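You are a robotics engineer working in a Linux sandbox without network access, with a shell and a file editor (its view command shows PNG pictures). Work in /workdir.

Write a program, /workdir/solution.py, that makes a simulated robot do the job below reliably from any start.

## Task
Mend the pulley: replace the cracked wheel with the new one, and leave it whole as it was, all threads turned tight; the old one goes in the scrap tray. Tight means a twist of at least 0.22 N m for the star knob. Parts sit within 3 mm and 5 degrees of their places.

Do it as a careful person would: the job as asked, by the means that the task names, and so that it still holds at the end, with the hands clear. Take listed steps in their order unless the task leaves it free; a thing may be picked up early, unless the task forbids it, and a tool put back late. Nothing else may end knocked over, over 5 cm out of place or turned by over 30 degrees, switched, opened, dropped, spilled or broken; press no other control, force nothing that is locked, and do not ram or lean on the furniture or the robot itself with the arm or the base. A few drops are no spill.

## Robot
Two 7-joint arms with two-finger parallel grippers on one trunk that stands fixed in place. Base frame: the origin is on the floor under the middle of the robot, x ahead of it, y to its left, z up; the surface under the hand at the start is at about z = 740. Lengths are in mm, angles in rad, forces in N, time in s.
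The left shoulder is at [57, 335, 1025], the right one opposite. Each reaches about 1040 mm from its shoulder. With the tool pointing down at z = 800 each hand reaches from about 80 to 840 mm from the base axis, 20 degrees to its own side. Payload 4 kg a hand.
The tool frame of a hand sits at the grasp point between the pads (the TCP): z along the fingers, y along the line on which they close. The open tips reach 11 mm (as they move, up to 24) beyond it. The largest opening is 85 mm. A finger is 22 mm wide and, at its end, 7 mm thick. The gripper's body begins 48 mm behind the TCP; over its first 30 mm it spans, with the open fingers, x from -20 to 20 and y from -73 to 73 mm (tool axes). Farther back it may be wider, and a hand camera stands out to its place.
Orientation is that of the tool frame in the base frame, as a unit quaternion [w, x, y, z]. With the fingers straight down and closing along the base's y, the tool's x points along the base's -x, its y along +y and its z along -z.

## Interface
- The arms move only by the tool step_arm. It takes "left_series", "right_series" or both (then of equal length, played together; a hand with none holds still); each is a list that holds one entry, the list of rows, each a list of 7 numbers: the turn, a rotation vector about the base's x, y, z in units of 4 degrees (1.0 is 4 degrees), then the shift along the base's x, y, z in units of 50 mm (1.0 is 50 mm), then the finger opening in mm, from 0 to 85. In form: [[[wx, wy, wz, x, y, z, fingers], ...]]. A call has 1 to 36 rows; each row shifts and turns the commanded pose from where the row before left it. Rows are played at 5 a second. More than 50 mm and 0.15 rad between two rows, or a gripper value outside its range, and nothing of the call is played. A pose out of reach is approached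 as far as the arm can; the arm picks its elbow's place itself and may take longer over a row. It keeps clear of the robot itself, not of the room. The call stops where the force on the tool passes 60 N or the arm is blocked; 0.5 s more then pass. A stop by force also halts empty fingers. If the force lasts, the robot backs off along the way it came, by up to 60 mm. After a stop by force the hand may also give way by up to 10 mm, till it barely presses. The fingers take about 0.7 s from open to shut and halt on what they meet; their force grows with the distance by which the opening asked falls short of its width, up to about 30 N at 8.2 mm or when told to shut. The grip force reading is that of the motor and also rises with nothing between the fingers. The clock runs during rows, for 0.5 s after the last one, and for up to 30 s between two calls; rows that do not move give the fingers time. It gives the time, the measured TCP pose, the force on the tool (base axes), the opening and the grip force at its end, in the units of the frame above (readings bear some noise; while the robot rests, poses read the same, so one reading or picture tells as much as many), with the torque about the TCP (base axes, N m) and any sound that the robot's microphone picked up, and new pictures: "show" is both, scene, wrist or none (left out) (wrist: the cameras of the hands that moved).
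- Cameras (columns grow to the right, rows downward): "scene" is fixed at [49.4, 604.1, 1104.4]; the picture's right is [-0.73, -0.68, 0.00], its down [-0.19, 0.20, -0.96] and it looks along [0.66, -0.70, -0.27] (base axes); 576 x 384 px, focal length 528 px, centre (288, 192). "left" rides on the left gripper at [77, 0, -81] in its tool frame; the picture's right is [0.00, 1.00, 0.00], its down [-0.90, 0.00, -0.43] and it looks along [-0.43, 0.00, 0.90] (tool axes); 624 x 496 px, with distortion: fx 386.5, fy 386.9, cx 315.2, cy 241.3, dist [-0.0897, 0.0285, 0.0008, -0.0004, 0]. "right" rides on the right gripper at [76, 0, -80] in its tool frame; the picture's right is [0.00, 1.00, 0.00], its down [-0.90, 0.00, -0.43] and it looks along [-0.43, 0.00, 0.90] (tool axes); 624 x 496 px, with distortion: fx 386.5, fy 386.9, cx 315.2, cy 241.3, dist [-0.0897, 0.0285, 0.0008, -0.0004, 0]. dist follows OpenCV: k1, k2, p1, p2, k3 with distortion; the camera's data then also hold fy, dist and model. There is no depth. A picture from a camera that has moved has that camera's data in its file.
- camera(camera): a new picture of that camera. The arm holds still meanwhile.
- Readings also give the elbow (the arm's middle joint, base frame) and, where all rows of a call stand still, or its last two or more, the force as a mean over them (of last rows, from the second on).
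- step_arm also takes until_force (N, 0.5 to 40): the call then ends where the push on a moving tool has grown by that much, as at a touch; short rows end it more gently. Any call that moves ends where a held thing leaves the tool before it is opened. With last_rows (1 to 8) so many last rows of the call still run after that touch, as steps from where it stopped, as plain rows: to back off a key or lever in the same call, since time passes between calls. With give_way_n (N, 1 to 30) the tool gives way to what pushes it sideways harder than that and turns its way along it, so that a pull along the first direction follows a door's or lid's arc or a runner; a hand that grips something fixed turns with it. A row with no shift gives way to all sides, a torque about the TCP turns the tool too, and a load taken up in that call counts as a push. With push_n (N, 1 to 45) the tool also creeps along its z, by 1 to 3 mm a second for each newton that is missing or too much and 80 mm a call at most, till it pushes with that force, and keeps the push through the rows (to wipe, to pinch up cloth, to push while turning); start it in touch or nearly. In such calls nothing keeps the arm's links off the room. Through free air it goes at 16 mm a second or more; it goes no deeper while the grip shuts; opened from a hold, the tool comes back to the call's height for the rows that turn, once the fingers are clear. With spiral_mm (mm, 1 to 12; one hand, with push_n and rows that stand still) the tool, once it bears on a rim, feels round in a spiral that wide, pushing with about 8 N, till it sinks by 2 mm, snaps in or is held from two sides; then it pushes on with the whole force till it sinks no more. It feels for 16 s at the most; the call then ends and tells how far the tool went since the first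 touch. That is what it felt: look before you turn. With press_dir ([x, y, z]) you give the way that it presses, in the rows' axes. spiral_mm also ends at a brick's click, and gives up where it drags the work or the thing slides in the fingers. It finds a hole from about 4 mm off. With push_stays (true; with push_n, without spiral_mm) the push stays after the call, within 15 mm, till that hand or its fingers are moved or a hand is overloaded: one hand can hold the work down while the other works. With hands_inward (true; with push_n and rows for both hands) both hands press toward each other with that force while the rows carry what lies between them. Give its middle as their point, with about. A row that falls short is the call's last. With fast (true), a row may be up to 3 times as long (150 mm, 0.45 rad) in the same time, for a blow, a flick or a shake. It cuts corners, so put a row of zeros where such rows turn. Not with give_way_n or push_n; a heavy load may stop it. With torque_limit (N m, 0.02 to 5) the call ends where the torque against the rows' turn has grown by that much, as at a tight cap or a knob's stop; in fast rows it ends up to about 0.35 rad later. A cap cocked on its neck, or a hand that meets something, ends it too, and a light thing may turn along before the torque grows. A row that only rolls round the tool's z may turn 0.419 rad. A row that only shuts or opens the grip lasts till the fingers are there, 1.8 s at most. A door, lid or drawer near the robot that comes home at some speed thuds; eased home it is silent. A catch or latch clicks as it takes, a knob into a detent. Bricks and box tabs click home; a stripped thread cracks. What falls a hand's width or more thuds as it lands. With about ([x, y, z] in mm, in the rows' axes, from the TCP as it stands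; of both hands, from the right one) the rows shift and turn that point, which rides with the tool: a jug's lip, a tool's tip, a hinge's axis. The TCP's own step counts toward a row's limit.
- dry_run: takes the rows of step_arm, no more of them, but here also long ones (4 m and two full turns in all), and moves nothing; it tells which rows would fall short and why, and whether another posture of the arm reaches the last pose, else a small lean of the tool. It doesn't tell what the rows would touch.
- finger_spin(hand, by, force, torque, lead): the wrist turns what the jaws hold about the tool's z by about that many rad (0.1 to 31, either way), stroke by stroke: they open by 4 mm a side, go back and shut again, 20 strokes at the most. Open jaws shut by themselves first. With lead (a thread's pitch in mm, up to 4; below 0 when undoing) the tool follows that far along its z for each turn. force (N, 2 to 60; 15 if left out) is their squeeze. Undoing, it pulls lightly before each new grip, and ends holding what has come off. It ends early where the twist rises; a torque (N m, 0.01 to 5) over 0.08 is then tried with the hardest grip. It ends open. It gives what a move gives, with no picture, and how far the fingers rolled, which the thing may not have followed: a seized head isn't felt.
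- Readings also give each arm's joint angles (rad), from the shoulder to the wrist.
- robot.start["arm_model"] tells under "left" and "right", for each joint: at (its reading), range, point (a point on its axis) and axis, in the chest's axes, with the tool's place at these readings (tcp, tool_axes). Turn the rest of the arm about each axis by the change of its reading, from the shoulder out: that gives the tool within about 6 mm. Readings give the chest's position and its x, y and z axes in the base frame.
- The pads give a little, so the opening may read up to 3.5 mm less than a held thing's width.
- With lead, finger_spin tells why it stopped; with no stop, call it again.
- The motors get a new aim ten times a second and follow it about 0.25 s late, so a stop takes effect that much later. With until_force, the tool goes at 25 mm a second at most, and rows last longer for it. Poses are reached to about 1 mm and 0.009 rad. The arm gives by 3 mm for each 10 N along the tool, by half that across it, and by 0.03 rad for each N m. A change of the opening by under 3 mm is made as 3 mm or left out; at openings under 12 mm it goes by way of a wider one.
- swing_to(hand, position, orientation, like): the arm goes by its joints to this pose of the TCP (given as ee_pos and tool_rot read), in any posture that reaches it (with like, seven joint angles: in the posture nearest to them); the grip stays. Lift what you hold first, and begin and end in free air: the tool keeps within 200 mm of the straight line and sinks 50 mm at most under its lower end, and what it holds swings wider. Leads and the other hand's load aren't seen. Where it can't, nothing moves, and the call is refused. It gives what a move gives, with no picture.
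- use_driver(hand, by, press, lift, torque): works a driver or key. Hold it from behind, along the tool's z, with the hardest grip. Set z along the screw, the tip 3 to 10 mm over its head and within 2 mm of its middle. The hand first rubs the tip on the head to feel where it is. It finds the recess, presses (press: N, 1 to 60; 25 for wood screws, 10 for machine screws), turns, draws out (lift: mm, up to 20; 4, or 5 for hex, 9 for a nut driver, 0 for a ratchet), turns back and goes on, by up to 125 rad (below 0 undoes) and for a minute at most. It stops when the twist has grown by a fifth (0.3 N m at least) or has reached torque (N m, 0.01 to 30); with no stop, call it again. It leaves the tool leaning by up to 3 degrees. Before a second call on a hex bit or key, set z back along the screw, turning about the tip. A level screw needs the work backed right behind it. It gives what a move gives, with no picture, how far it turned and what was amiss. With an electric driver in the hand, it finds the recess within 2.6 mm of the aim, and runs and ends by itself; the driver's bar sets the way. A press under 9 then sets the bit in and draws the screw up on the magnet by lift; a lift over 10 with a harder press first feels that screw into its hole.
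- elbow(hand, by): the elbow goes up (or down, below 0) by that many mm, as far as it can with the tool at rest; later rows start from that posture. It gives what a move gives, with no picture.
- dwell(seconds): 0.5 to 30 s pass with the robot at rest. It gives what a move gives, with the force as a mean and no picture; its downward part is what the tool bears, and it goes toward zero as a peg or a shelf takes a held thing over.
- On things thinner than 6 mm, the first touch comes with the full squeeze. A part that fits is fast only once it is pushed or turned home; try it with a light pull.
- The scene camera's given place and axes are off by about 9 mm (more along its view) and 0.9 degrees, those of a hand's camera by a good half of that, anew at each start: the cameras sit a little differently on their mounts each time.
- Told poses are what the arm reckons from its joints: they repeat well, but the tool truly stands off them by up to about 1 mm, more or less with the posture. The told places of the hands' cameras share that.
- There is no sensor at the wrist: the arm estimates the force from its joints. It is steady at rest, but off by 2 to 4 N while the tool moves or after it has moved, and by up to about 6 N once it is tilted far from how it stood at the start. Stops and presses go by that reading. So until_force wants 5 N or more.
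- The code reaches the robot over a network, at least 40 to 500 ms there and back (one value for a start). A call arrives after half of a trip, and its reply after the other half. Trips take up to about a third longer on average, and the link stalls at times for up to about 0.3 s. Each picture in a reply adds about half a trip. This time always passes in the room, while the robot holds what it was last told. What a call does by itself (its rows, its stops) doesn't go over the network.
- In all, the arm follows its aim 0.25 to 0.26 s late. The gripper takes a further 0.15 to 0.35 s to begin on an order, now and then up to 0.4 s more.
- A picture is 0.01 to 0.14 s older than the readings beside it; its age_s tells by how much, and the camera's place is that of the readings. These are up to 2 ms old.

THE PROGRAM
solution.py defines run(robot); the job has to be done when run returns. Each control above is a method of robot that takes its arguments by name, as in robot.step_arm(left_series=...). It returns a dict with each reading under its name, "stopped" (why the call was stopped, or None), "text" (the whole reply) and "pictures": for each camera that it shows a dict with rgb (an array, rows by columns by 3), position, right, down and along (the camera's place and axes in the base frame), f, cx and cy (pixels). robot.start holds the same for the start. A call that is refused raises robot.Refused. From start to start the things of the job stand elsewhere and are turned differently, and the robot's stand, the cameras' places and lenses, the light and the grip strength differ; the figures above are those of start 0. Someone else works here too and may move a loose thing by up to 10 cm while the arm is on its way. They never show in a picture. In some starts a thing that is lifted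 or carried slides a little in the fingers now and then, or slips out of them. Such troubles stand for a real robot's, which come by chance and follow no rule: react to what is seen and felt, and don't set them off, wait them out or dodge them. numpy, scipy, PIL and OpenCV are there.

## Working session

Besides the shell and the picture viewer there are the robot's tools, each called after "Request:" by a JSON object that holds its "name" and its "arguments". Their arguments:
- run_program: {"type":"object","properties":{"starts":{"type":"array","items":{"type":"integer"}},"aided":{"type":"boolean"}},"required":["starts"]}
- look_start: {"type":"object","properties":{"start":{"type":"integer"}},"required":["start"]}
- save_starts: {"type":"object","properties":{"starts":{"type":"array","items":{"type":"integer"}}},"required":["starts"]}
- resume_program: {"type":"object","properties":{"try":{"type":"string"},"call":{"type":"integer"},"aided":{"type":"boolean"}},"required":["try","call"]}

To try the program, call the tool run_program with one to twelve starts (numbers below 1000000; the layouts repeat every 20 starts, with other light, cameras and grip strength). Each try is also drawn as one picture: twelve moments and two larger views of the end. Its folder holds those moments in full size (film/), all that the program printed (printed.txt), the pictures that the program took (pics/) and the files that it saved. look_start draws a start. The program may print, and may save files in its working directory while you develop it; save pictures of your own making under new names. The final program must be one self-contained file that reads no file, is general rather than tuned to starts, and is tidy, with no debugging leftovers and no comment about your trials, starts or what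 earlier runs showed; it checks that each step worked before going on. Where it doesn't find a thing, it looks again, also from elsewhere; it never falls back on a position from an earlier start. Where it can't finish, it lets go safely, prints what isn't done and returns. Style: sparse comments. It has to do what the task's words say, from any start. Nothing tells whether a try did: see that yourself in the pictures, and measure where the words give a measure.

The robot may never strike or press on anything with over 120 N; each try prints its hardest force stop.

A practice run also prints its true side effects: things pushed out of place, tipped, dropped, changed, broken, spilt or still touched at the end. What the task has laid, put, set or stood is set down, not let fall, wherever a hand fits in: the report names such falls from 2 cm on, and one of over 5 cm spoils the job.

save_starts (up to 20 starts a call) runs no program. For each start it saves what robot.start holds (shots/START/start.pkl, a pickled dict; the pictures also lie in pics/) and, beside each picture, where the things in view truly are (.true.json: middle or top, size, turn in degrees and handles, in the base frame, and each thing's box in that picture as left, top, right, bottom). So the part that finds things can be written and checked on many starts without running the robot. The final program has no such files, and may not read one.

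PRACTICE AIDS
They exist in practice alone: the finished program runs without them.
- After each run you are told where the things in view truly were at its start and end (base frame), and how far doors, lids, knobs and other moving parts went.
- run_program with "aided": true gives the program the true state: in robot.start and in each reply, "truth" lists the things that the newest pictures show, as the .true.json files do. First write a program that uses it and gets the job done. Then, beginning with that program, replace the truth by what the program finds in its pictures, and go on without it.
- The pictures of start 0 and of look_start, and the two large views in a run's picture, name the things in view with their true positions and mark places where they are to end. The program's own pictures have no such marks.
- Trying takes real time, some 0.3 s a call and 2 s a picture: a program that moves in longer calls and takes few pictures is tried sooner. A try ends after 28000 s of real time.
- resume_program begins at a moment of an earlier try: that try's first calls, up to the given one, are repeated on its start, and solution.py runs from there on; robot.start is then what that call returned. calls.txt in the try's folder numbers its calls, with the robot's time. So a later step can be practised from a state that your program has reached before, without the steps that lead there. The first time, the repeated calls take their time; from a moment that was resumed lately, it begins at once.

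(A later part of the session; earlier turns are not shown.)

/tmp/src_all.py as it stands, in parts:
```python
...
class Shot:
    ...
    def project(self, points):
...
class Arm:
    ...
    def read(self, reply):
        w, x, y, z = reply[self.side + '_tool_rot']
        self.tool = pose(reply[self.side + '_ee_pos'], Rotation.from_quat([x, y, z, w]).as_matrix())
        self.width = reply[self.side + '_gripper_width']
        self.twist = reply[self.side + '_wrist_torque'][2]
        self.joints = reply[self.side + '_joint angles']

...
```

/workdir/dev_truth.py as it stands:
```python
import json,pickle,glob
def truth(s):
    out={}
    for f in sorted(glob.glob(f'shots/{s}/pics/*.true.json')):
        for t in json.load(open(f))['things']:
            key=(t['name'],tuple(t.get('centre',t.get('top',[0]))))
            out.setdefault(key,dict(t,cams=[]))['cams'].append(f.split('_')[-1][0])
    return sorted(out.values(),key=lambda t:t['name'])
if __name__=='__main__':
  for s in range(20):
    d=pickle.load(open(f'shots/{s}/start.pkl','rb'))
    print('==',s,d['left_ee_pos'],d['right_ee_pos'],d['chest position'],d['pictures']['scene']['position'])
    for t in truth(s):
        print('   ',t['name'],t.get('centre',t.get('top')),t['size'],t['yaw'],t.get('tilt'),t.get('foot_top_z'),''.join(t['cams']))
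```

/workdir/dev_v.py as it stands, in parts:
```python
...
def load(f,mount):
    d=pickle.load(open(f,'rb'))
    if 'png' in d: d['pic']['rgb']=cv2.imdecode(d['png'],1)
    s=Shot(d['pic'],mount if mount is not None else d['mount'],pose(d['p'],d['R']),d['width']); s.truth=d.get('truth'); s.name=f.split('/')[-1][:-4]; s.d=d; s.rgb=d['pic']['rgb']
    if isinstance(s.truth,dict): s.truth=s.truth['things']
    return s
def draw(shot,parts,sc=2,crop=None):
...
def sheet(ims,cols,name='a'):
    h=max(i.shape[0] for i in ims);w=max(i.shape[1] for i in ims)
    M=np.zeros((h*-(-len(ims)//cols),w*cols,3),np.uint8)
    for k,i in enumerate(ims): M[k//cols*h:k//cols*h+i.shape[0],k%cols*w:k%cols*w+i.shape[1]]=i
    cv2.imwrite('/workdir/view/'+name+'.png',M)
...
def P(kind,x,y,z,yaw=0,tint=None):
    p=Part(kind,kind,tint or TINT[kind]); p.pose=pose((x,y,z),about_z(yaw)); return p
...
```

```bash
cd /workdir && cat src/g_job.py; cat build.sh dev_log.py
```

```text
# ---------------------------------------------------------------- the job

PITCH = 1.5
THREAD = 9.0
STROKE = 280.0


class Job:
    def __init__(self, robot):
        self.robot, self.bench = robot, Bench()
        self.arms = [Arm(robot, 'left'), Arm(robot, 'right')]

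    # -- getting about

    def travel(self, arm, goal):
        """Bring the hand to the goal, over everything on the way; far places are reached from the robot's side."""
        bench, via = self.bench, None
        if not bench.frame.lost:
            near, far = sorted((arm.aim[:3, 3], goal[:3, 3]), key=lambda point: point[0])
            if far[0] > max(near[0], bench.frame.at[0]) + 30:
                via = np.array([max(near[0], bench.frame.at[0]), far[1], far[2]])
        path = arm.path(goal, via, 20 if arm.load else 30)
        body = hand_points(round(arm.width))
        if arm.load:
            body = np.vstack([body, apply(arm.held, np.vstack([arm.load.hull, arm.load.hull * (0.5, 0.5, 1),
                                                               arm.load.hull * (1, 0, 1)]))])
        else:
            body = np.vstack([body, hand_points(round(arm.opening))])
        relief, needed = bench.relief(10, arm.load, 2), []
        for frame in path:
            points = apply(frame, body)
            needed.append(frame[2, 3] + (np.maximum(relief(points) + 9, TABLE + 45) - points[:, 2]).max())
        places = np.array([frame[:3, 3] for frame in path])
        heights = np.maximum((needed - 0.6 * apart(places[:, None], places)).max(1), places[:, 2])
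        arm.follow([shifted(frame, UP * (z - frame[2, 3])) for frame, z in zip(path, heights)] + [goal], 36)

    def retire(self, arm):
        self.travel(arm, arm.stance(arm.shoulder + (350, 20 * arm.sign, 20), 0))

    def use(self, arm):
        """Make it the working arm, with the other out of its way."""
        if arm is not self.arms[0]:
            self.retire(self.arms[0])
            self.arms.reverse()
        return arm

    def nearest_arm(self, point):
        return self.use(min(self.arms, key=lambda arm: max(apart(arm.shoulder, point), 670)))

    def view(self, arm, position, wound):
        if not arm.load:
            arm.opening = 85
        self.travel(arm, arm.stance(position, np.clip(wound, -WRIST_TURN, WRIST_TURN)))
        return arm.look()

    def close_views(self, arm, point, wound):
        """Two pictures of a point: from straight above, and from where the hand will come down on it."""
        over = np.array([point[0], point[1], max(point[2] + 45, TABLE + 75)])
        forward = arm.stance(over, wound)[:3, 0] * (1, 1, 0)
        return [self.view(arm, over - forward * back, wound) for back in (50, 0)]

    # -- finding things

    def find_pulley(self):
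        bench, plate = self.bench, self.bench.plate
        for x, y in ((600, 90), (700, 60), (480, 90), (620, 300), (600, -160), (760, 220)):
            arm = self.nearest_arm((x, y))
            shots = [self.view(arm, (x, y, TABLE + 320), -WRIST_TURN * arm.sign)]
            survey, fits = Survey(shots, 'red', (x + 30, y), 360, 3), []
            for frame in survey.candidates(plate, attitudes(plate, [0], TABLE + plate.seat[2, 3]), 4):
                bench.place_pulley(frame @ inverse(plate.seat))
                refine([bench.frame, bench.nest, bench.old, bench.sound, plate], shots, bench.scene, (8, 8, 6, 1, 1, 4))
                fit = np.mean([support(part, shots, bench.scene) for part in (plate, bench.nest)])
                fits.append((fit, pose((*plate.at[:2], TABLE), about_z(heading(plate.pose[:, 0])))))
            fit, frame = max(fits, key=lambda pair: pair[0], default=(0, None))
            if fit > SEEN:
                return bench.place_pulley(frame)
        raise Trouble('the pulley was not found')

    def find_cracked_side(self, shots):
        """The cracked wheel is the bleached one."""
        bench, light = self.bench, []
        for wheel in (bench.old, bench.sound):
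            face = apply(wheel.pose, 40 * circle(60) + 21.5 * UP)
            seen = [sample(shot.colour, shot.project(face))[shot.shows(face, bench.scene)] for shot in shots]
            light.append(np.median(np.vstack(seen)))
        if max(light) < 1.3 * min(light):
            raise Trouble('neither wheel stands out as the cracked one')
        if light[0] < light[1]:
            bench.place_pulley(bench.frame.pose @ pose(rotation=about_z(180)))

    def look_around(self):
        bench = self.bench
        overview = [Shot(self.robot.start['pictures'][arm.side], arm.mount, arm.tool, arm.width) for arm in self.arms]
        self.retire(self.arms[1])
        self.find_pulley()
        for arm in list(self.arms):
            self.use(arm)
            for height in (155, 180, 165):
                shots = [self.view(arm, bench.frame.at + UP * height, wound * arm.sign) for wound in (-145, -50, 50, 145)]
                if bench.calibrate(arm.mount, shots) > SEEN:
                    break
            else:
                raise Trouble(f'the {arm.side} camera could not make out the pulley')
            self.find_cracked_side(shots)
            for x, y in ((-140, 150), (0, 260)):
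                overview.append(self.view(arm, bench.frame.at + (x, y * arm.sign, 310), WRIST_TURN * arm.sign))
        bench.chart_room(overview)
        for part in (bench.tray, bench.new):
            if not self.spot(part, overview, bench.frame.at, 520):
                self.sweep(part)

    def spot(self, part, shots, centre, radius):
        """Search the pictures for the part."""
        bench, before = self.bench, part.pose
        survey = Survey(shots, part.tint, centre, radius, max(1.5, radius / 170))
        guesses = survey.candidates(part, attitudes(part, LEANS[part.kind]), 6, bench.scene)
        if before is not None and part.kind != 'tray':
            survey = Survey(shots, part.tint, bench.frame.at, 125 + part.length, 1.5)
            for floor in (29, 40, 54, 67, 77):
                guesses += survey.candidates(part, attitudes(part, LEANS[part.kind], TABLE + floor), 2, bench.scene)
            guesses.append(bench.seat(part))
        best = SEEN, before
        for part.pose in guesses:
            fit = bench.measure(part, shots)
            core = apply(part.pose, part.core)
            if fit > best[0] and not any((other.distance(core) < -1).mean() > 0.2 for other in bench.scene):
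                best = fit, part.pose
        part.pose, part.lost = best[1], best[0] == SEEN
        if not part.lost and not part.round and part.pose[:3, 0] @ bench.frame.pose[:3, 0] < 0:
            part.pose = part.pose @ pose(rotation=about_z(180))
        return not part.lost

    def sweep(self, part):
        """Look for the part all over the table."""
        for side in (1, -1):
            for x, y in ((-120, 120), (40, 200), (40, 380), (-120, 380)):
                centre = self.bench.frame.at + (x, y * side, 0)
                centre[1] = max(centre[1], -360)
                arm = self.nearest_arm(centre)
                shots = [self.view(arm, centre + UP * 310, wound * arm.sign) for wound in (-100, 20, 140)]
                if self.spot(part, shots, centre, 300):
                    return
        raise Lost(f'the {part.name} was not found')

    def search(self, part):
        """Look for a part that has dropped or was moved: first around where it last was."""
        centre = np.array([min(part.at[0], self.bench.frame.at[0]), part.at[1], TABLE + 190])
        arm = self.nearest_arm(centre)
        first = -1 if arm.wound(arm.tool) < 0 else 1
        shots = [self.view(arm, centre, wound * first) for wound in (135, 45, -45, -135)]
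        if not self.spot(part, shots, centre, 240):
            self.sweep(part)

    def inspect(self, arm, part, wound):
        """Measure the part from near by; it counts as lost if it is not there."""
        bench = self.bench
        shots = self.close_views(arm, (*part.middle[:2], part.points[:, 2].max()), wound)
        part.mounted = False
        if apart(part.at, bench.frame.at) < STUD + 15:
            bench.measure_pulley(shots)
        before = part.pose
        if bench.measure(part, shots) < SEEN:
            part.pose, part.lost = before, True
            raise Trouble(f'the {part.name} is not where it was')
        part.mounted = self.on_stud(part)

    def inspect_pulley(self, arm, tool):
        if self.bench.measure_pulley(self.close_views(arm, (*tool[:2, 3], STUD_TOP), arm.wound(tool))) < SEEN:
            raise Trouble('the pulley is not where it was')

    def inspect_load(self, arm):
        """Measure how the part sits in the fingers."""
        part, shots = arm.load, [arm.look()]
        scene, tries = [part], []
        for slide in (0, 4):
            part.pose = shifted(arm.tool @ arm.held, -UP * slide)
            refine([part], shots, scene, (2, 1, 2, 0, 5, 1), (14, 9, 6, 4, 3), arm.tool[:3, :3])
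            tries.append((support(part, shots, scene) - slide / 200, part.pose))
        fit, found = max(tries, key=lambda pair: pair[0])
        if fit > SEEN:
            arm.held = inverse(arm.tool) @ found
        part.pose = arm.tool @ arm.held
        return fit > SEEN

    # -- telling where a part has got to

    def above_seat(self, part):
        return part.at[2] - self.bench.seat(part)[2, 3]

    def on_stud(self, part):
        error = inverse(self.bench.seat(part)) @ part.pose
        aligned = part.round or abs(heading(error[:, 0])) < 3
        return aligned and apart(error[:, 3], (0, 0)) < 2.5 and tilt(error) < 4 and -2.5 < error[2, 3] < 80

    def seated(self, part):
        return self.on_stud(part) and self.above_seat(part) < (THREAD if part.kind == 'knob' else 0) + 2.2

    def laid_aside(self, part):
        clear = min(other.distance(part.points).min() for other in self.bench.pulley if other is not part) > 12
        return clear and tilt(part.pose) < 3 and abs(part.at[2] - TABLE) < 3

    def scrapped(self, part):
        points = apply(inverse(self.bench.tray.pose), part.points)
        return (np.abs(points[:, :2]) < self.bench.tray.slabs[0].half).all() and points[:, 2].min() < 9

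    # -- moving parts

    def grip(self, arm, tool, width):
        arm.opening = width + 14
        self.travel(arm, shifted(tool, UP * 24))
        if arm.feel(tool) > 2:
            raise Trouble('something is in the way of the fingers')
        arm.fingers(0)
        if abs(arm.width - width) > 4:
            raise Trouble('the fingers did not close on the part')

    def pick(self, part, plan):
        arm = plan.arm
        self.grip(arm, plan.start, plan.width)
        arm.load, arm.held, arm.held_width = part, inverse(arm.tool) @ part.pose, arm.width
        rise = STUD_TOP + 9 - part.at[2] if part.mounted else 12
        part.mounted = False
        if arm.feel(shifted(arm.aim, UP * rise), force=14) > 3:
            arm.feel(plan.start)
            arm.let_go()
            raise Trouble(f'the {part.name} is stuck')

    def hover(self, arm, goal, rise):
        """Bring the held part above its goal, making up for any slide in the fingers; give the hand's last pose."""
        for _ in range(3):
            end = goal @ inverse(arm.held)
            self.travel(arm, shifted(end, UP * rise))
            self.inspect_load(arm)
            end = goal @ inverse(arm.held)
            if arm.off(shifted(end, UP * rise)) < 4:
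                break
        arm.follow([shifted(end, UP * rise)])
        return end

    def lay_down(self, arm, goal):
        end = self.hover(arm, goal, 14)
        if arm.feel(shifted(end, -UP * 6), 3) > 11:
            self.bench.forbid(goal[:3, 3])
            raise Trouble('the place is not free')
        arm.let_go()

    def thread_on(self, arm, goal):
        """Lower the held part over the studs, feeling for its holes where it catches."""
        for _ in range(3):
            end = self.hover(arm, goal, STUD_TOP + 9 - goal[2, 3])
            for _ in range(4):
                below = shifted(arm.aim, UP * (end[2, 3] - 4 - arm.aim[2, 3]))
                if arm.feel(below, 3) < 5.8:
                    return arm.let_go()
                caught = arm.tool[2, 3]
                arm.play([[0] * 7] * 2, push_n=9, spiral_mm=3, press_dir=[0, 0, -1])
                if arm.tool[2, 3] > caught - 1.5:
                    break
            arm.feel(shifted(arm.aim, UP * (STUD_TOP + 9 - arm.load.at[2])), force=14)
        raise Trouble(f'the {arm.load.name} does not go on')

    def recover(self):
        """Get the working hand empty and clear."""
        arm = self.arms[0]
        for _ in range(3):
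            try:
                if arm.load:
                    self.unload(arm)
                elif arm.opening == 0 and arm.width > 3:
                    arm.let_go()
                return self.travel(arm, arm.stance((*arm.tool[:2, 3], max(arm.tool[2, 3], TABLE + 150)),
                                                   np.clip(arm.wound(arm.tool), -WRIST_TURN, WRIST_TURN)))
            except Trouble as trouble:
                print(trouble)

    def unload(self, arm):
        part = arm.load
        planner = Planner(self.bench, [arm], part)
        for lean in (0, tilt(part.pose)):
            for spot in self.bench.spots(part, resting(part, lean, heading(self.bench.frame.pose[:, 0]))):
                ending = planner.ending(arm, arm.width, arm.tool, spot, 10)
                if ending:
                    return self.lay_down(arm, ending[1])
        raise Trouble(f'there is no free place for the {part.name}')

    def bring(self, part, arrived, target=None):
        """Move the part until it is seen to have arrived: to its seat, to the tray or, with no target, aside."""
        bench = self.bench
        for _ in range(12):
            try:
                for thing in (part, target):
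                    if thing and thing.lost:
                        self.search(thing)
                        thing.mounted = thing is part and self.on_stud(part)
                if arrived(part):
                    return
                plan = self.plan(part, target)
                arm = self.use(plan.arm)
                if plan.final and target is bench.frame:
                    self.inspect_pulley(arm, plan.end)
                self.inspect(arm, part, arm.wound(plan.start))
                plan = self.plan(part, target)
                if plan.arm is not arm:
                    continue
                self.pick(part, plan)
                if plan.final and target is bench.frame:
                    self.thread_on(arm, plan.goal)
                else:
                    self.lay_down(arm, self.over_tray(arm, plan) if plan.final else plan.goal)
                self.inspect(arm, part, arm.wound(arm.tool))
            except Lost:
                raise
            except Trouble as trouble:
                print(trouble)
                self.recover()
        raise Trouble(f'the {part.name} could not be brought to its place')

    def plan(self, part, target):
        planner, plan = Planner(self.bench, self.arms, part), None
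        if target is self.bench.tray:
            plan = planner.plan(shifted(target.pose, UP * 4), True)
        elif target:
            plan = planner.plan(shifted(self.bench.seat(part), UP * THREAD * (part.kind == 'knob')), True, 1)
        return plan or planner.aside()

    def over_tray(self, arm, plan):
        """Check, with the wheel in hand, that the tray is still there; give the wheel's place in it."""
        tray = self.bench.tray
        shots = [self.view(arm, tray.at + (x, 0, 190), arm.wound(plan.end)) for x in (-60, 0)]
        before = tray.pose
        if self.bench.measure(tray, shots) < SEEN:
            tray.pose, tray.lost = before, True
            raise Trouble('the tray is not where it was')
        return pose(tray.at + UP * 4, plan.goal[:3, :3])

    # -- the star knobs

    def take_knob(self, knob, wound):
        arm = self.nearest_arm(knob.at)
        self.inspect(arm, knob, wound)
        if not knob.mounted:
            raise Trouble('the star knob is off its stud')
        height, width, depth, _ = GRIPS['knob'][0]
        place = knob.at + UP * (height - depth + tip_reach(width))
        self.grip(arm, hand_pose(place, arm.easy_yaw(place) + wound), width)
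        return arm

    def spin(self, knob, way, strokes):
        """Turn the knob up (way 1) or down (-1) its thread; tell whether it went tight."""
        arm = self.take_knob(knob, -way * STROKE / 2)
        for stroke in range(strokes):
            if stroke:
                shut = [0] * 7
                if arm.play([shut[:6] + [48]] + arm.roll_rows(-way * STROKE, 48) + [shut]) or arm.width < 30:
                    raise Trouble('the fingers lost the star knob')
            height = arm.aim[2, 3]
            rows = arm.roll_rows(way * STROKE, 0, way * PITCH * STROKE / 360)
            stopped = arm.play(rows, **({'torque_limit': 0.45} if way < 0 else {}))
            above = np.clip(self.above_seat(knob) + arm.aim[2, 3] - height, 0, THREAD)
            knob.pose = shifted(knob.pose, UP * (above - self.above_seat(knob)))
            if stopped:
                break
        arm.let_go()
        return bool(stopped)

    def take_off_knob(self, knob):
        lead = PITCH * STROKE / 360
        for _ in range(4):
            self.spin(knob, 1, int(np.ceil(max(THREAD - self.above_seat(knob), 0) / lead)) + 1)
            self.inspect(self.arms[0], knob, STROKE / 2)
            if self.above_seat(knob) > THREAD - 1:
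                return self.bring(knob, self.laid_aside)
        raise Trouble('the star knob does not come off')

    def wring(self, knob):
        """Twist the seated knob in small steps; give the twist that it took."""
        arm = self.take_knob(knob, 60)
        loaded, slack = [], []
        arm.let_go()
        for _ in range(5):
            arm.play(arm.roll_rows(-4, arm.opening))
            slack.append(arm.twist)
        arm.fingers(0)
        for _ in range(12):
            arm.play(arm.roll_rows(-4, 0))
            loaded.append(arm.twist - np.mean(slack))
            if len(loaded) > 2 and np.mean(loaded[-3:]) > 0.55:
                break
        arm.let_go()
        return np.mean(loaded[len(loaded) // 2:])

    def put_on_knob(self, knob):
        for _ in range(6):
            try:
                self.bring(knob, self.seated, self.bench.frame)
                if self.spin(knob, -1, 5) and self.wring(knob) > 0.3 and self.above_seat(knob) < 1.5:
                    return
            except Lost:
                raise
            except Trouble as trouble:
                print(trouble)
                self.recover()
        raise Trouble('the star knob does not go tight')

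    # -- all of it

    def steps(self):
        bench = self.bench
        stack = [bench.hanger, *bench.spacers[::-1], bench.plate, bench.rings[0]]
        yield 'find the things', self.look_around
        for knob in bench.knobs:
            yield 'take off a star knob', partial(self.take_off_knob, knob)
        for part in stack:
            yield f'take off the {part.name}', partial(self.bring, part, self.laid_aside)
        yield 'put the cracked wheel in the scrap tray', partial(self.bring, bench.old, self.scrapped, bench.tray)
        for part in [bench.new] + stack[::-1]:
            yield f'put on the {part.name}', partial(self.bring, part, self.seated, bench.frame)
        for knob in bench.knobs[::-1]:
            yield 'put on and tighten a star knob', partial(self.put_on_knob, knob)


def run(robot):
    job = Job(robot)
    steps = list(job.steps())
    try:
        while steps:
            steps[0][1]()
            steps.pop(0)
    except Trouble as trouble:
        print(f'Stopped: {trouble}. Not done: ' + '; '.join(name for name, _ in steps) + '.')
    job.recover()
    try:
        job.retire(job.arms[0])
    except Trouble as trouble:
        print(trouble)
#!/bin/bash
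cd /workdir; cat src/[a-h]*.py "$@" > solution.py; python3 -m py_compile solution.py && wc -l solution.py


# ======================= development only
import sys, time, pickle, traceback
np.set_printoptions(precision=2, suppress=True, linewidth=250)
DEV = dict(t0=time.time(), n=0, call=0, depth=0, truth={}, job=None, t=0, quiet=0)
def _fmt(v):
    if isinstance(v, Part): return f'<{v.name}{"" if not v.seat[0,3] else "A" if v.seat[0,3]>0 else "B"}>'
    if isinstance(v, Arm): return v.side
    if isinstance(v, Plan): return f'plan({v.arm.side} {_fmt(v.start)} w{v.arm.wound(v.start):.0f} -> {_fmt(v.end)} w{v.arm.wound(v.end):.0f} {v.final})'
    if isinstance(v, np.ndarray) and v.shape == (4, 4):
        return f'[{v[0,3]:.1f} {v[1,3]:.1f} {v[2,3]:.1f} h{heading(v[:,0]):.1f} t{tilt(v):.1f}]'
    if isinstance(v, Shot): return f'#{getattr(v,"n","s")}'
    if isinstance(v, (list, tuple)): return '(' + ','.join(_fmt(x) for x in v) + ')'
    if isinstance(v, float): return f'{v:.2f}'
    if callable(v): return v.__name__
    return str(v)
def _say(*a): print(f'{DEV["call"]:4d} {DEV["t"]:6.1f} ' + ' ' * DEV['depth'] + ' '.join(map(str, a)))
_NAMES = {'new wheel': 'wheel', 'sound wheel': 'wheel', 'frame': 'pulley frame'}
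def _true(part):
    ts = DEV['truth'].get(_NAMES.get(part.name, part.name))
    if not ts or part.pose is None: return ''
    mid = apply(part.pose, UP * {'knob': 12, 'frame': 39.5, 'hanger': 21}.get(part.kind, part.height / 2))
    t = min(ts, key=lambda t: np.linalg.norm(mid - t['centre']))
    return f'TRUE {t["centre"]} h{t["yaw"]} t{t["tilt"]} err {np.round(mid - t["centre"], 1)}'
def _wrap(cls, name, enter=False, show=None):
    f = getattr(cls, name)
    def g(self, *a, **k):
        head = f'{name}({", ".join(_fmt(x) for x in a)})'
        if enter: _say(head, f'rt {time.time()-DEV["t0"]:.0f} cpu {time.process_time():.0f}')
        DEV['depth'] += 1
        try: r = f(self, *a, **k)
        finally: DEV['depth'] -= 1
        if not enter or r is not None or show: _say(head if not enter else name, '=', _fmt(r), show(self, *a) if show else '')
        return r
    g.__name__ = name
    setattr(cls, name, g)
_pp = lambda self, part, *a: _fmt(part.pose) + ' ' + _true(part)
for _n in 'bring take_off_knob put_on_knob search sweep recover spin wring thread_on lay_down pick'.split(): _wrap(Job, _n, True)
_wrap(Job, 'plan'); _wrap(Job, 'spot', True, _pp); _wrap(Bench, 'measure', show=_pp)
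_wrap(Job, 'find_pulley', show=lambda s: _pp(s, s.bench.frame))
_wrap(Bench, 'measure_pulley', show=lambda s, *a: _pp(s, s.frame))
_wrap(Bench, 'calibrate', show=lambda s, m, *a: str(m) + _pp(s, s.frame))
_wrap(Job, 'inspect_load', show=lambda s, arm: f'held {arm.held[:3,3]} ax {np.degrees(arm.held[:2,2])} ' + _pp(s, arm.load))
_wrap(Arm, 'feel', show=lambda s, *a: _fmt(s.tool))
_look = Arm.look
def _look2(self):
    shot = _look(self); shot.n = DEV['n']; DEV['n'] += 1
    pic = dict(DEV['pic'][self.side]); png = cv2.imencode('.png', np.asarray(pic.pop('rgb')))[1]
    parts = [(p.name, p.kind, p.tint, p.pose, p.mounted, p.lost) for p in DEV['job'].bench.parts]
    pickle.dump(dict(pic=pic, png=png, p=self.tool[:3, 3], R=self.tool[:3, :3], width=self.width, mount=self.mount.copy(), side=self.side,
                     parts=parts, truth=sum(DEV['truth'].values(), []), load=self.load and DEV['job'].bench.parts.index(self.load)), open(f's{shot.n:03d}.pkl', 'wb'))
    return shot
Arm.look = _look2
_init = Job.__init__
def _init2(self, robot): DEV['job'] = self; _init(self, robot)
Job.__init__ = _init2
class _Robot:
    def __init__(s, robot): s.r = robot; s.start = robot.start; s.Refused = robot.Refused; s.raw = open('raw.txt', 'w', buffering=1)
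    def __getattr__(s, name):
        def f(**k):
            if 'hook' in DEV: 
                r = DEV['hook'](s.r, name, k)
            else: r = getattr(s.r, name)(**k)
            DEV['call'] += 1; DEV['t'] = r.get('time', DEV['t'])
            if r.get('pictures'): DEV['pic'] = r['pictures']
            t = r.get('truth')
            if t:
                DEV['truth'] = {}
                for x in (t['things'] if isinstance(t, dict) else t):
                    if 'centre' in x: DEV['truth'].setdefault(x['name'], []).append(x)
            if name == 'step_arm':
                side = 'left' if 'left_series' in k else 'right'
                opts = {a: b for a, b in k.items() if 'series' not in a}
                print(DEV['call'], r['time'], side, len(k[side + '_series'][0]), opts, r[side + '_ee_pos'], 'f', r[side + '_wrist_force'], 'tq', r[side + '_wrist_torque'],
                      'w', r[side + '_gripper_width'], r[side + '_grasp_force'], 'q', r[side + '_joint angles'], 'el', r[side + '_elbow'], (r['stopped'] or '')[:90], file=s.raw)
                extra = [l for l in r['text'].split('\n') if not l.startswith(('left', 'right', 'chest', 'time', 'stops so')) and 'as much as was asked' not in l]
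                if extra: _say('  |', ' | '.join(extra)[:260])
            return r
        return f
_run = run
def run(robot):
    out = sys.stdout; sys.stdout = open('log.txt', 'w', buffering=1)
    try: _run(_Robot(robot))
    except Exception: traceback.print_exc(file=sys.stdout); print('CRASH', file=out)
    _say('END', f'rt {time.time()-DEV["t0"]:.0f} cpu {time.process_time():.0f}')
    sys.stdout = out
    print(''.join(l for l in open('log.txt') if not l[:4].strip().isdigit())[-500:])
```

```bash
cd /workdir && cat dev_v.py dev_dims.py dev_dims2.py dev_l.py; ls runs/; ls runs/010_start0 | head -30; ls runs/010_start0 | wc -l
```

```text
import pickle,glob,sys,time,os
src=''.join(open('/workdir/src/'+f).read() for f in sorted(os.listdir('/workdir/src')) if f[0] in 'abcdefgh' and f.endswith('.py'))
open('/tmp/src_all.py','w').write(src)
exec(compile(src,'/tmp/src_all.py','exec'))
np.set_printoptions(precision=2,suppress=True,linewidth=200)
def load(f,mount):
    d=pickle.load(open(f,'rb'))
    if 'png' in d: d['pic']['rgb']=cv2.imdecode(d['png'],1)
    s=Shot(d['pic'],mount if mount is not None else d['mount'],pose(d['p'],d['R']),d['width']); s.truth=d.get('truth'); s.name=f.split('/')[-1][:-4]; s.d=d; s.rgb=d['pic']['rgb']
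    if isinstance(s.truth,dict): s.truth=s.truth['things']
    return s
def draw(shot,parts,sc=2,crop=None):
    im=(255*np.clip(shot.rgb/table_colour(shot.rgb.astype('f'))*0.75,0,1)**0.7).astype(np.uint8)[...,::-1]
    im=cv2.resize(im,None,fx=sc,fy=sc,interpolation=cv2.INTER_CUBIC if sc>=1 else cv2.INTER_AREA)
    for p in parts:
        pts,_=visible_edges(p,shot,parts)
        for u in shot.project(apply(p.pose,pts)):
            u=np.round((u+.5)*sc-.5).astype(int); cv2.circle(im,tuple(map(int,u)),1 if sc>1.2 else 0,(0,255,0),-1)
    if crop is not None: im=im[int(crop[1]*sc):int(crop[3]*sc),int(crop[0]*sc):int(crop[2]*sc)].copy()
    cv2.putText(im,getattr(shot,'name',''),(4,14),0,0.5,(0,255,255),1)
    return im
def sheet(ims,cols,name='a'):
    h=max(i.shape[0] for i in ims);w=max(i.shape[1] for i in ims)
    M=np.zeros((h*-(-len(ims)//cols),w*cols,3),np.uint8)
    for k,i in enumerate(ims): M[k//cols*h:k//cols*h+i.shape[0],k%cols*w:k%cols*w+i.shape[1]]=i
    cv2.imwrite('/workdir/view/'+name+'.png',M)
TINT=dict(plate='red',frame='red',hanger='pale',spacer='pale',wheel='dark',ring='yellow',knob='dark',nest='dark',tray='yellow')
def P(kind,x,y,z,yaw=0,tint=None):
    p=Part(kind,kind,tint or TINT[kind]); p.pose=pose((x,y,z),about_z(yaw)); return p
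def start_shot(s,side,mount):
    d=pickle.load(open(f'/workdir/shots/{s}/start.pkl','rb')); w,x,y,z=d[side+'_tool_rot']
    sh=Shot(d['pictures'][side],mount,pose(d[side+'_ee_pos'],Rotation.from_quat([x,y,z,w]).as_matrix()),85); sh.rgb=d['pictures'][side]['rgb']; sh.name=f'{s}{side}'; return sh
exec(open('dev_v.py').read())
m=np.zeros(6)
D='runs/006_start0/'
shots=[load(D+n+'.pkl',m) for n in ['bare0','bare1','bare2','bare3','table0','table1','table2','table3','table4','old_40']]
parts=[P('plate',540,91,740,-90),P('hanger',461,90,740,-90),P('wheel',645,149,748),P('ring',645,149,780),P('spacer',541,341,740),P('spacer',470,341,740),P('wheel',643,301,740),P('ring',470,411,740),P('knob',541,271,740,-128+30),P('knob',470,271,740,-130+30),P('wheel',481,-70,740),P('frame',645,91,740,-90),P('nest',645,90,740,-90),P('tray',640,-200,740,0)]
base=[p.pose for p in parts]
def arr(x):
    m[:]=x[:6]; return [base]*len(shots)
t=time.time()
print(adjust(parts,shots,arr,[8,8,8,1,1,1],[20,14,10,6,4,3]),time.time()-t)
m0=m.copy()
def arr(x):
    m[:]=m0+x[:6]
    for i,p in enumerate(parts): p.pose=base[i]@nudge([x[6+3*i],x[7+3*i],0,0,0,x[8+3*i]])
    return [[p.pose for p in parts]]*len(shots)
x=adjust(parts,shots,arr,[8,8,8,1,1,1]+[.5,.5,2]*len(parts),[4,3,3]);print(m,x[6:].reshape(-1,3).T)
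for p in parts: print(p.kind,round(support(p,p.pose,shots,parts),2),end='; ')
sheet([draw(shots[i],parts,1.5,(0,0,624,400)) for i in (1,4,6,2)],2)
pickle.dump((m,[p.pose for p in parts]),open('view/fit0.pkl','wb'))
exec(open('dev_dims.py').read().split('for p in parts: print')[0])
def dims(parts,shots,m):
    rows=[];keys={}
    for sh in shots:
        eye=sh.camera[:3,3]
        for j,p in enumerate(parts):
            for k,sl in enumerate(p.slabs):
                if not sl.drawn: continue
                pts,tan=sl.edges(apply(inverse(p.pose),eye)); w=apply(p.pose,pts)
                keep=sh.shows(w)
                for q in parts: keep&=~q.hides(q.pose,w,eye)
                if not keep.any(): continue
                pts,tan,w=pts[keep],tan[keep],w[keep]
                f,ac,wt,miss=nearest_edges(sh,p.pose,pts,tan,4)
                loc=apply(sl.back,pts); Rw=(p.pose@sl.frame)[:3,:3]
                fd=sl.flat_distance(loc[:,:2])
                n=np.c_[(sl.flat_distance(loc[:,:2]+[.01,0])-fd)/.01,(sl.flat_distance(loc[:,:2]+[0,.01])-fd)/.01,fd*0]
                cat=np.array(['r']*len(pts),object)
                if sl.half[0]!=sl.half[1]: cat[:]=np.where(np.abs(n[:,0])>.7,'a','b')
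                for x,r in sl.holes:
                    h=np.abs(np.hypot(loc[:,0]-x,loc[:,1])-r)<.01; cat[h]='h%g'%r; n[h]=unit(np.c_[loc[h,0]-x,loc[h,1],0*loc[h,0]])
                u=sh.project(w)
                d=lambda v:((sh.project(w+.1*v)-u)*ac).sum(1)/.1
                dr,dz,dx,dy=d(n@Rw.T),d(Rw[:,2]),d(np.array([1,0,0])),d(np.array([0,1,0]))
                dm=[]
                for a in range(6):
                    m[a]+=.01; dm.append(((sh.project(w)-u)*ac).sum(1)/.01); m[a]-=.01
                kk=k if p.kind not in('frame','nest') else (k-3 if k>3 else k)*(p.kind=='frame')
                for i in range(len(pts)):
                    e={(p.kind,kk,cat[i]):dr[i],('_',j,'x'):dx[i],('_',j,'y'):dy[i]}
                    for a in range(6): e[('_m',a,'')]=dm[a][i]
                    if abs(loc[i,2]-sl.z0)<.01: e[(p.kind,kk,'z0=%g'%sl.z0)]=dz[i]
                    if abs(loc[i,2]-sl.z1)<.01: e[(p.kind,kk,'z1=%g'%sl.z1)]=dz[i]
                    for key in e: keys.setdefault(key,len(keys))
                    rows.append((e,miss[i],wt[i]))
    A=np.zeros((len(rows),len(keys)))
    for i,(e,_,_) in enumerate(rows):
        for key,v in e.items(): A[i,keys[key]]=v
    b=np.array([r[1] for r in rows]);t=np.array([r[2] for r in rows]);x=np.zeros(len(keys))
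    for sc in (3,2,1,.7,.5,.5,.5):
        w=t/(1+((A@x-b)/sc)**2); H=A.T@(A*w[:,None])+np.eye(len(keys))*.5; x=np.linalg.solve(H,A.T@(w*b))
    sd=np.sqrt(np.diag(np.linalg.inv(H)))
    last=None
    for key in sorted(keys):
        if key[0]=='_': continue
        if key[:2]!=last and key[0]!='_m' or key==('_m',0,''): print('\n',key[0],key[1],end=': ')
        last=key[:2]; print('%s %+.2f(%.1f)'%(key[2],x[keys[key]],sd[keys[key]]),end='  ')
    print()
dims(parts,shots,m)
import sys,re
# usage: dev_l.py log from to [regex-to-keep]
a,b=int(sys.argv[2]),int(sys.argv[3]); keep=sys.argv[4] if len(sys.argv)>4 else '.'
n=0;inspot=False
for l in open(f'/workdir/runs/{sys.argv[1]}/log.txt'):
    if l[:4].strip().isdigit(): n=int(l[:4]); l=l[:5]+l[12:].lstrip()
    if ' spot(' in l: inspot=True; sc=[]; continue
    if inspot and 'measure(' in l: sc.append(re.search(r'= (\S+)',l)[1]); continue
    if 'spot =' in l: inspot=False; l=l.rstrip()+' scores '+','.join(sorted(sc)[::-1][:6])+'\n'
    if a<=n<=b and re.search(keep,l):
        l=re.sub(r' rt \d+ cpu \d+','',l); l=re.sub(r'\.0\b','',l); l=re.sub(r' +',' ',l).replace(', ',',').replace('measure','m').replace('; the commanded pose is now the measured one','')
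        l=re.sub(r'feel\(\[(\S+) (\S+) (\S+) [^]]*\](,\d+)?\) = (\S+) \[(\S+) (\S+) (\S+) .*',lambda m:'feel z%s short %s at z%s dxy %.1f %.1f'%(m[3],m[5],m[8],float(m[6])-float(m[1]),float(m[7])-float(m[2])),l)
        print(l.rstrip()[:200])
002_start0
003_start0
004_start0
005_start0
006_start0
007_start0
008_start1
008_start11
008_start15
008_start16
008_start17
008_start2
008_start7
008_start8
009_start0
009_start2
009_start4
009_start7
010_start0
010_start1
010_start15
010_start16
calls.txt
film
film.png
log.txt
pics
printed.txt
raw.txt
s000.pkl
s001.pkl
s002.pkl
s003.pkl
s004.pkl
s005.pkl
s006.pkl
s007.pkl
s008.pkl
s009.pkl
s010.pkl
s011.pkl
s012.pkl
s013.pkl
s014.pkl
s015.pkl
s016.pkl
s017.pkl
s018.pkl
s019.pkl
s020.pkl
s021.pkl
s022.pkl
199
```

```bash
cd /workdir && cat dev_mock.py
```

```text
exec(open('dev_v.py').read())
from dev_truth import truth
class Mock:
    class Refused(Exception): pass
    def __init__(s,n):
        s.start=pickle.load(open(f'shots/{n}/start.pkl','rb')); s.t=0; s.calls=0; s.worst=0; s.n=n; s.wound=0
    def step_arm(s,**k):
        side='left' if 'left_series' in k else 'right'; arm=[a for a in s.job.arms if a.side==side][0]
        T=arm.tool.copy(); w=arm.width; stopped=None; s.calls+=1; s.t+=.7
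        wound=-arm.sign*np.degrees(arm.joints[6])
        for r in np.array(k[side+'_series'][0]):
            assert 0<=r[6]<=85 and np.linalg.norm(r[3:6])<=1 and np.radians(4*np.linalg.norm(r[:3]))<=(0.15 if np.linalg.norm(r[3:5])>0 else .419),r
            N=pose(T[:3,3]+50*r[3:6],turn(np.radians(4*r[:3]))@T[:3,:3]); s.t+=.2
            if arm.load and 'until_force' in k and r[5]<0:
                P_=N@arm.held; low=apply(P_,arm.load.hull)[:,2].min(); b=s.job.bench
                floor=b.seat(arm.load)[2,3]+9*(arm.load.kind=='knob') if apart(P_[:,3],b.seat(arm.load)[:,3])<2 else 744 if apart(P_[:,3],b.tray.at)<20 else 740
                if low<floor: T=shifted(N,UP*(floor-low)); stopped='line'; break
            T=N; s.worst=max(s.worst,arm.stretch(T)); x=arm.wound(T); wound=x+360*round((wound-x)/360)
            if s.calls>3: s.wound=max(s.wound,abs(wound))
            w=r[6] if r[6]>0 else s.want
        if 'torque_limit' in k and s.job.above_seat(s.knob)<.01: stopped='torque'
        x,y,z,q=Rotation.from_matrix(T[:3,:3]).as_quat()
        return {side+'_ee_pos':T[:3,3],side+'_tool_rot':[q,x,y,z],side+'_gripper_width':w,side+'_wrist_torque':[0,0,.6*(r[6]==0)],side+'_joint angles':[0]*6+[-arm.sign*np.radians(wound)],'stopped':stopped}
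def make(n,verbose=False):
    T=truth(n); c=[t['centre'] for t in T if t['name']=='side plate'][0]; w=[t['centre'] for t in T if t['name']=='wheel' and t['centre'][2]<760][0]
    m=Mock(n); j=m.job=Job(m); b=j.bench
    shots=[start_shot(n,s,np.zeros(6)) for s in ('left','right')]
    b.place_pulley(pose((c[0],c[1],740),about_z(-90))); b.new.pose=pose((w[0],w[1],740)); b.tray.pose=pose((c[0]-5,c[1]-290,740)); b.new.lost=b.tray.lost=False
    pts=b.room.points(); free=(pts[...,0]>c[0]-253)&(pts[...,0]<c[0]+60)&(b.relief(12,cell=5).values<=740)&(apart(pts,(c[0]-85,c[1]+400))>40)&(np.abs(pts[...,1]-c[1])<450)
    b.room.values=ndimage.distance_transform_edt(free)*5
    Arm.look=lambda s:None; b.measure=lambda p,s:1; b.measure_pulley=lambda s:1; j.inspect_load=lambda a:True; j.look_around=lambda:j.retire(j.arms[1])
    g=j.grip
    def grip(arm,tool,width): m.want=width; g(arm,tool,width)
    j.grip=grip; tk=j.take_knob
    def take(k,w): m.knob=k; return tk(k,w)
    j.take_knob=take; pk=j.pick
    def pick(part,p):
        if verbose: print(f'{part.name:14s}{p.arm.side:6s}',np.round(p.start[:3,3]-[c[0],c[1],0]),'w%.0f l%.0f'%(p.arm.wound(p.start),lean_of(p.start)),'->',np.round(p.end[:3,3]-[c[0],c[1],0]),'w%.0f l%.0f'%(p.arm.wound(p.end),lean_of(p.end)),'tilt %.0f>%.0f'%(tilt(part.pose),tilt(p.goal)),p.final,'t%.0f'%m.t)
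        m.seq+=p.arm.side[0]+('%.0f'%lean_of(p.start) if lean_of(p.start)>1 else ''); pk(part,p)
    j.pick=pick; m.seq=''
    return m,j
if __name__=='__main__':
  for n in map(int,sys.argv[2:]):
    m,j=make(n,sys.argv[1]=='v'); t=time.time()
    try:
        for name,f in j.steps(): f()
    except Trouble as e: print('FAIL',e)
    print(n,m.seq,'sim %.0f calls %d stretch %.1f wound %.0f cpu %.0f'%(m.t,m.calls,m.worst,m.wound,time.time()-t))
```

```bash
cd /workdir && python3 dev_l.py 010_start1 0 2000 'hanger' | head -50; python3 -c "
import pickle
d=pickle.load(open('runs/010_start1/s040.pkl','rb'))
for t in d['truth']: print(t)
"
```

```text
 170 bring(<hanger>,laid_aside)
 170 plan(<hanger>,None) = plan(left [696.8 141 835.8 h90.1 t180] w107 -> [535 145 772.7 h90.1 t180] w111 False)
 174 m(<hanger>,(#43,#44)) = 0.73 [696.8 141.4 807.5 h-90 t3] TRUE [696,141,824] h-90 t0 err [ 0.9 -0.7 4.5]
 174 plan(<hanger>,None) = plan(left [696.9 139.6 840.2 h90 t177] w107 -> [535 145 772.7 h90 t180] w111 False)
 174 pick(<hanger>,plan(left [696.9 139.6 840.2 h90 t177] w107 -> [535 145 772.7 h90 t180] w111 False))
 188 m(<hanger>,(#46,#47)) = 0.61 [535.6 145.9 739.8 h-90 t0] TRUE [535,146,761] h-90 t0 err [ 0.6 -0.1 -0.2]
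 415 bring(<hanger>,seated,<frame>)
 415 plan(<hanger>,<frame>) = plan(left [535.6 145.9 772.6 h-90 t180] w-69 -> [696.5 140.8 836.3 h-90 t180] w-73 True)
 423 m(<hanger>,(#120,#121)) = 0.68 [535.4 145.8 740.8 h-89.8 t0] TRUE [535,146,761] h-90 t0 err [ 0.4 -0.2 0.8]
 423 plan(<hanger>,<frame>) = plan(left [535.4 145.8 773.5 h-89.8 t180] w-69 -> [696.2 140.9 835.9 h-90.1 t180] w-74 True)
 423 pick(<hanger>,plan(left [535.4 145.8 773.5 h-89.8 t180] w-69 -> [696.2 140.9 835.9 h-90.1 t180] w-74 True))
 440 m(<hanger>,(#123,#124)) = 0.75 [696.3 138.5 807.1 h-90.2 t2.3] TRUE [696,139,824] h-90 t0 err [0.3 0.4 4.1]
 440 plan(<hanger>,<frame>) = plan(left [696.3 139.3 839.8 h-90.2 t179.3] w-73 -> [695 139 836 h-90.1 t177] w-73 True)
 448 m(<hanger>,(#127,#128)) = 0.73 [696.3 138.6 806.8 h-90.2 t2.2] TRUE [696,139,824] h-90 t0 err [0.3 0.4 3.7]
 448 plan(<hanger>,<frame>) = plan(left [696.3 139.9 839.5 h-90.2 t177.8] w-74 -> [695 139.6 835.8 h-90.2 t180] w-73 True)
 448 pick(<hanger>,plan(left [696.3 139.9 839.5 h-90.2 t177.8] w-74 -> [695 139.6 835.8 h-90.2 t180] w-73 True))
 467 m(<hanger>,(#130,#131)) = 0.65 [696 139.2 804.8 h-89.6 t0] TRUE [695,140,824] h-89 t0 err [ 1. -0.8 1.8]
{'name': 'side plate', 'centre': [696.0, 141.0, 796.0], 'size': [224.0, 50.0, 12.0], 'yaw': -90.0, 'tilt': 0, 'foot_top_z': [790.0, 802.0]}
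{'name': 'hanger', 'centre': [696.0, 141.0, 824.0], 'size': [145.0, 30.0, 42.0], 'yaw': -90.0, 'tilt': 0, 'foot_top_z': [803.0, 845.0]}
{'name': 'wheel', 'centre': [696.0, 199.0, 764.0], 'size': [90.0, 88.0, 32.0], 'yaw': -90.0, 'tilt': 0, 'foot_top_z': [748.0, 780.0]}
{'name': 'wheel', 'centre': [755.0, 422.0, 756.0], 'size': [90.0, 88.0, 32.0], 'yaw': 42.0, 'tilt': 0, 'foot_top_z': [740.0, 772.0]}
{'name': 'spacer', 'centre': [696.0, 83.0, 798.0], 'size': [24.0, 23.0, 9.0], 'yaw': -90.0, 'tilt': 0, 'foot_top_z': [794.0, 803.0]}
{'name': 'star knob', 'centre': [594.0, 200.0, 766.0], 'size': [35.0, 35.0, 24.0], 'yaw': -102.0, 'tilt': 0, 'foot_top_z': [754.0, 779.0]}
{'name': 'star knob', 'centre': [595.0, 69.0, 752.0], 'size': [35.0, 35.0, 24.0], 'yaw': 154.0, 'tilt': 0, 'foot_top_z': [740.0, 764.0]}
{'name': 'cracked wheel', 'centre': [696.0, 83.0, 764.0], 'size': [90.0, 88.0, 32.0], 'yaw': -90.0, 'tilt': 0, 'foot_top_z': [748.0, 780.0]}
{'name': 'pulley frame', 'centre': [696.0, 141.0, 780.0], 'size': [224.0, 50.0, 79.0], 'yaw': -90.0, 'tilt': 0, 'foot_top_z': [740.0, 819.0]}
{'name': 'scrap tray', 'centre': [690.0, -150.0, 757.0], 'size': [135.0, 235.0, 35.0], 'yaw': -90.0, 'tilt': 0, 'foot_top_z': [740.0, 775.0]}
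{'name': 'leaflet', 'centre': [979.0, 80.0, 873.0], 'size': [420.0, 193.0, 265.0], 'yaw': -96.0, 'tilt': 0, 'foot_top_z': [740.0, 1005.0]}
{'name': 'locking comb', 'centre': [610.0, 595.0, 763.0], 'size': [6.0, 166.0, 46.0], 'yaw': 0.0, 'tilt': 0, 'foot_top_z': [740.0, 786.0]}
```

```bash
cd /workdir && cat > t2.py <<'EOF'
exec(open('dev_v.py').read())
ims=[]
for n,z,xy in ((43,803,(696,141)),(44,803,(696,141)),(46,740,(535,146)),(123,803,(696,139))):
    s=load(f'runs/010_start1/s{n:03d}.pkl',None)
    p=P('hanger',*xy,z,-90)
    u=s.project(p.points); lo=np.maximum(u.min(0)-25,0); hi=u.max(0)+25
    ims.append(draw(s,[p],2,(*lo,*hi)))
sheet(ims,1)
EOF
python3 t2.py
```

```text
(no output)
```

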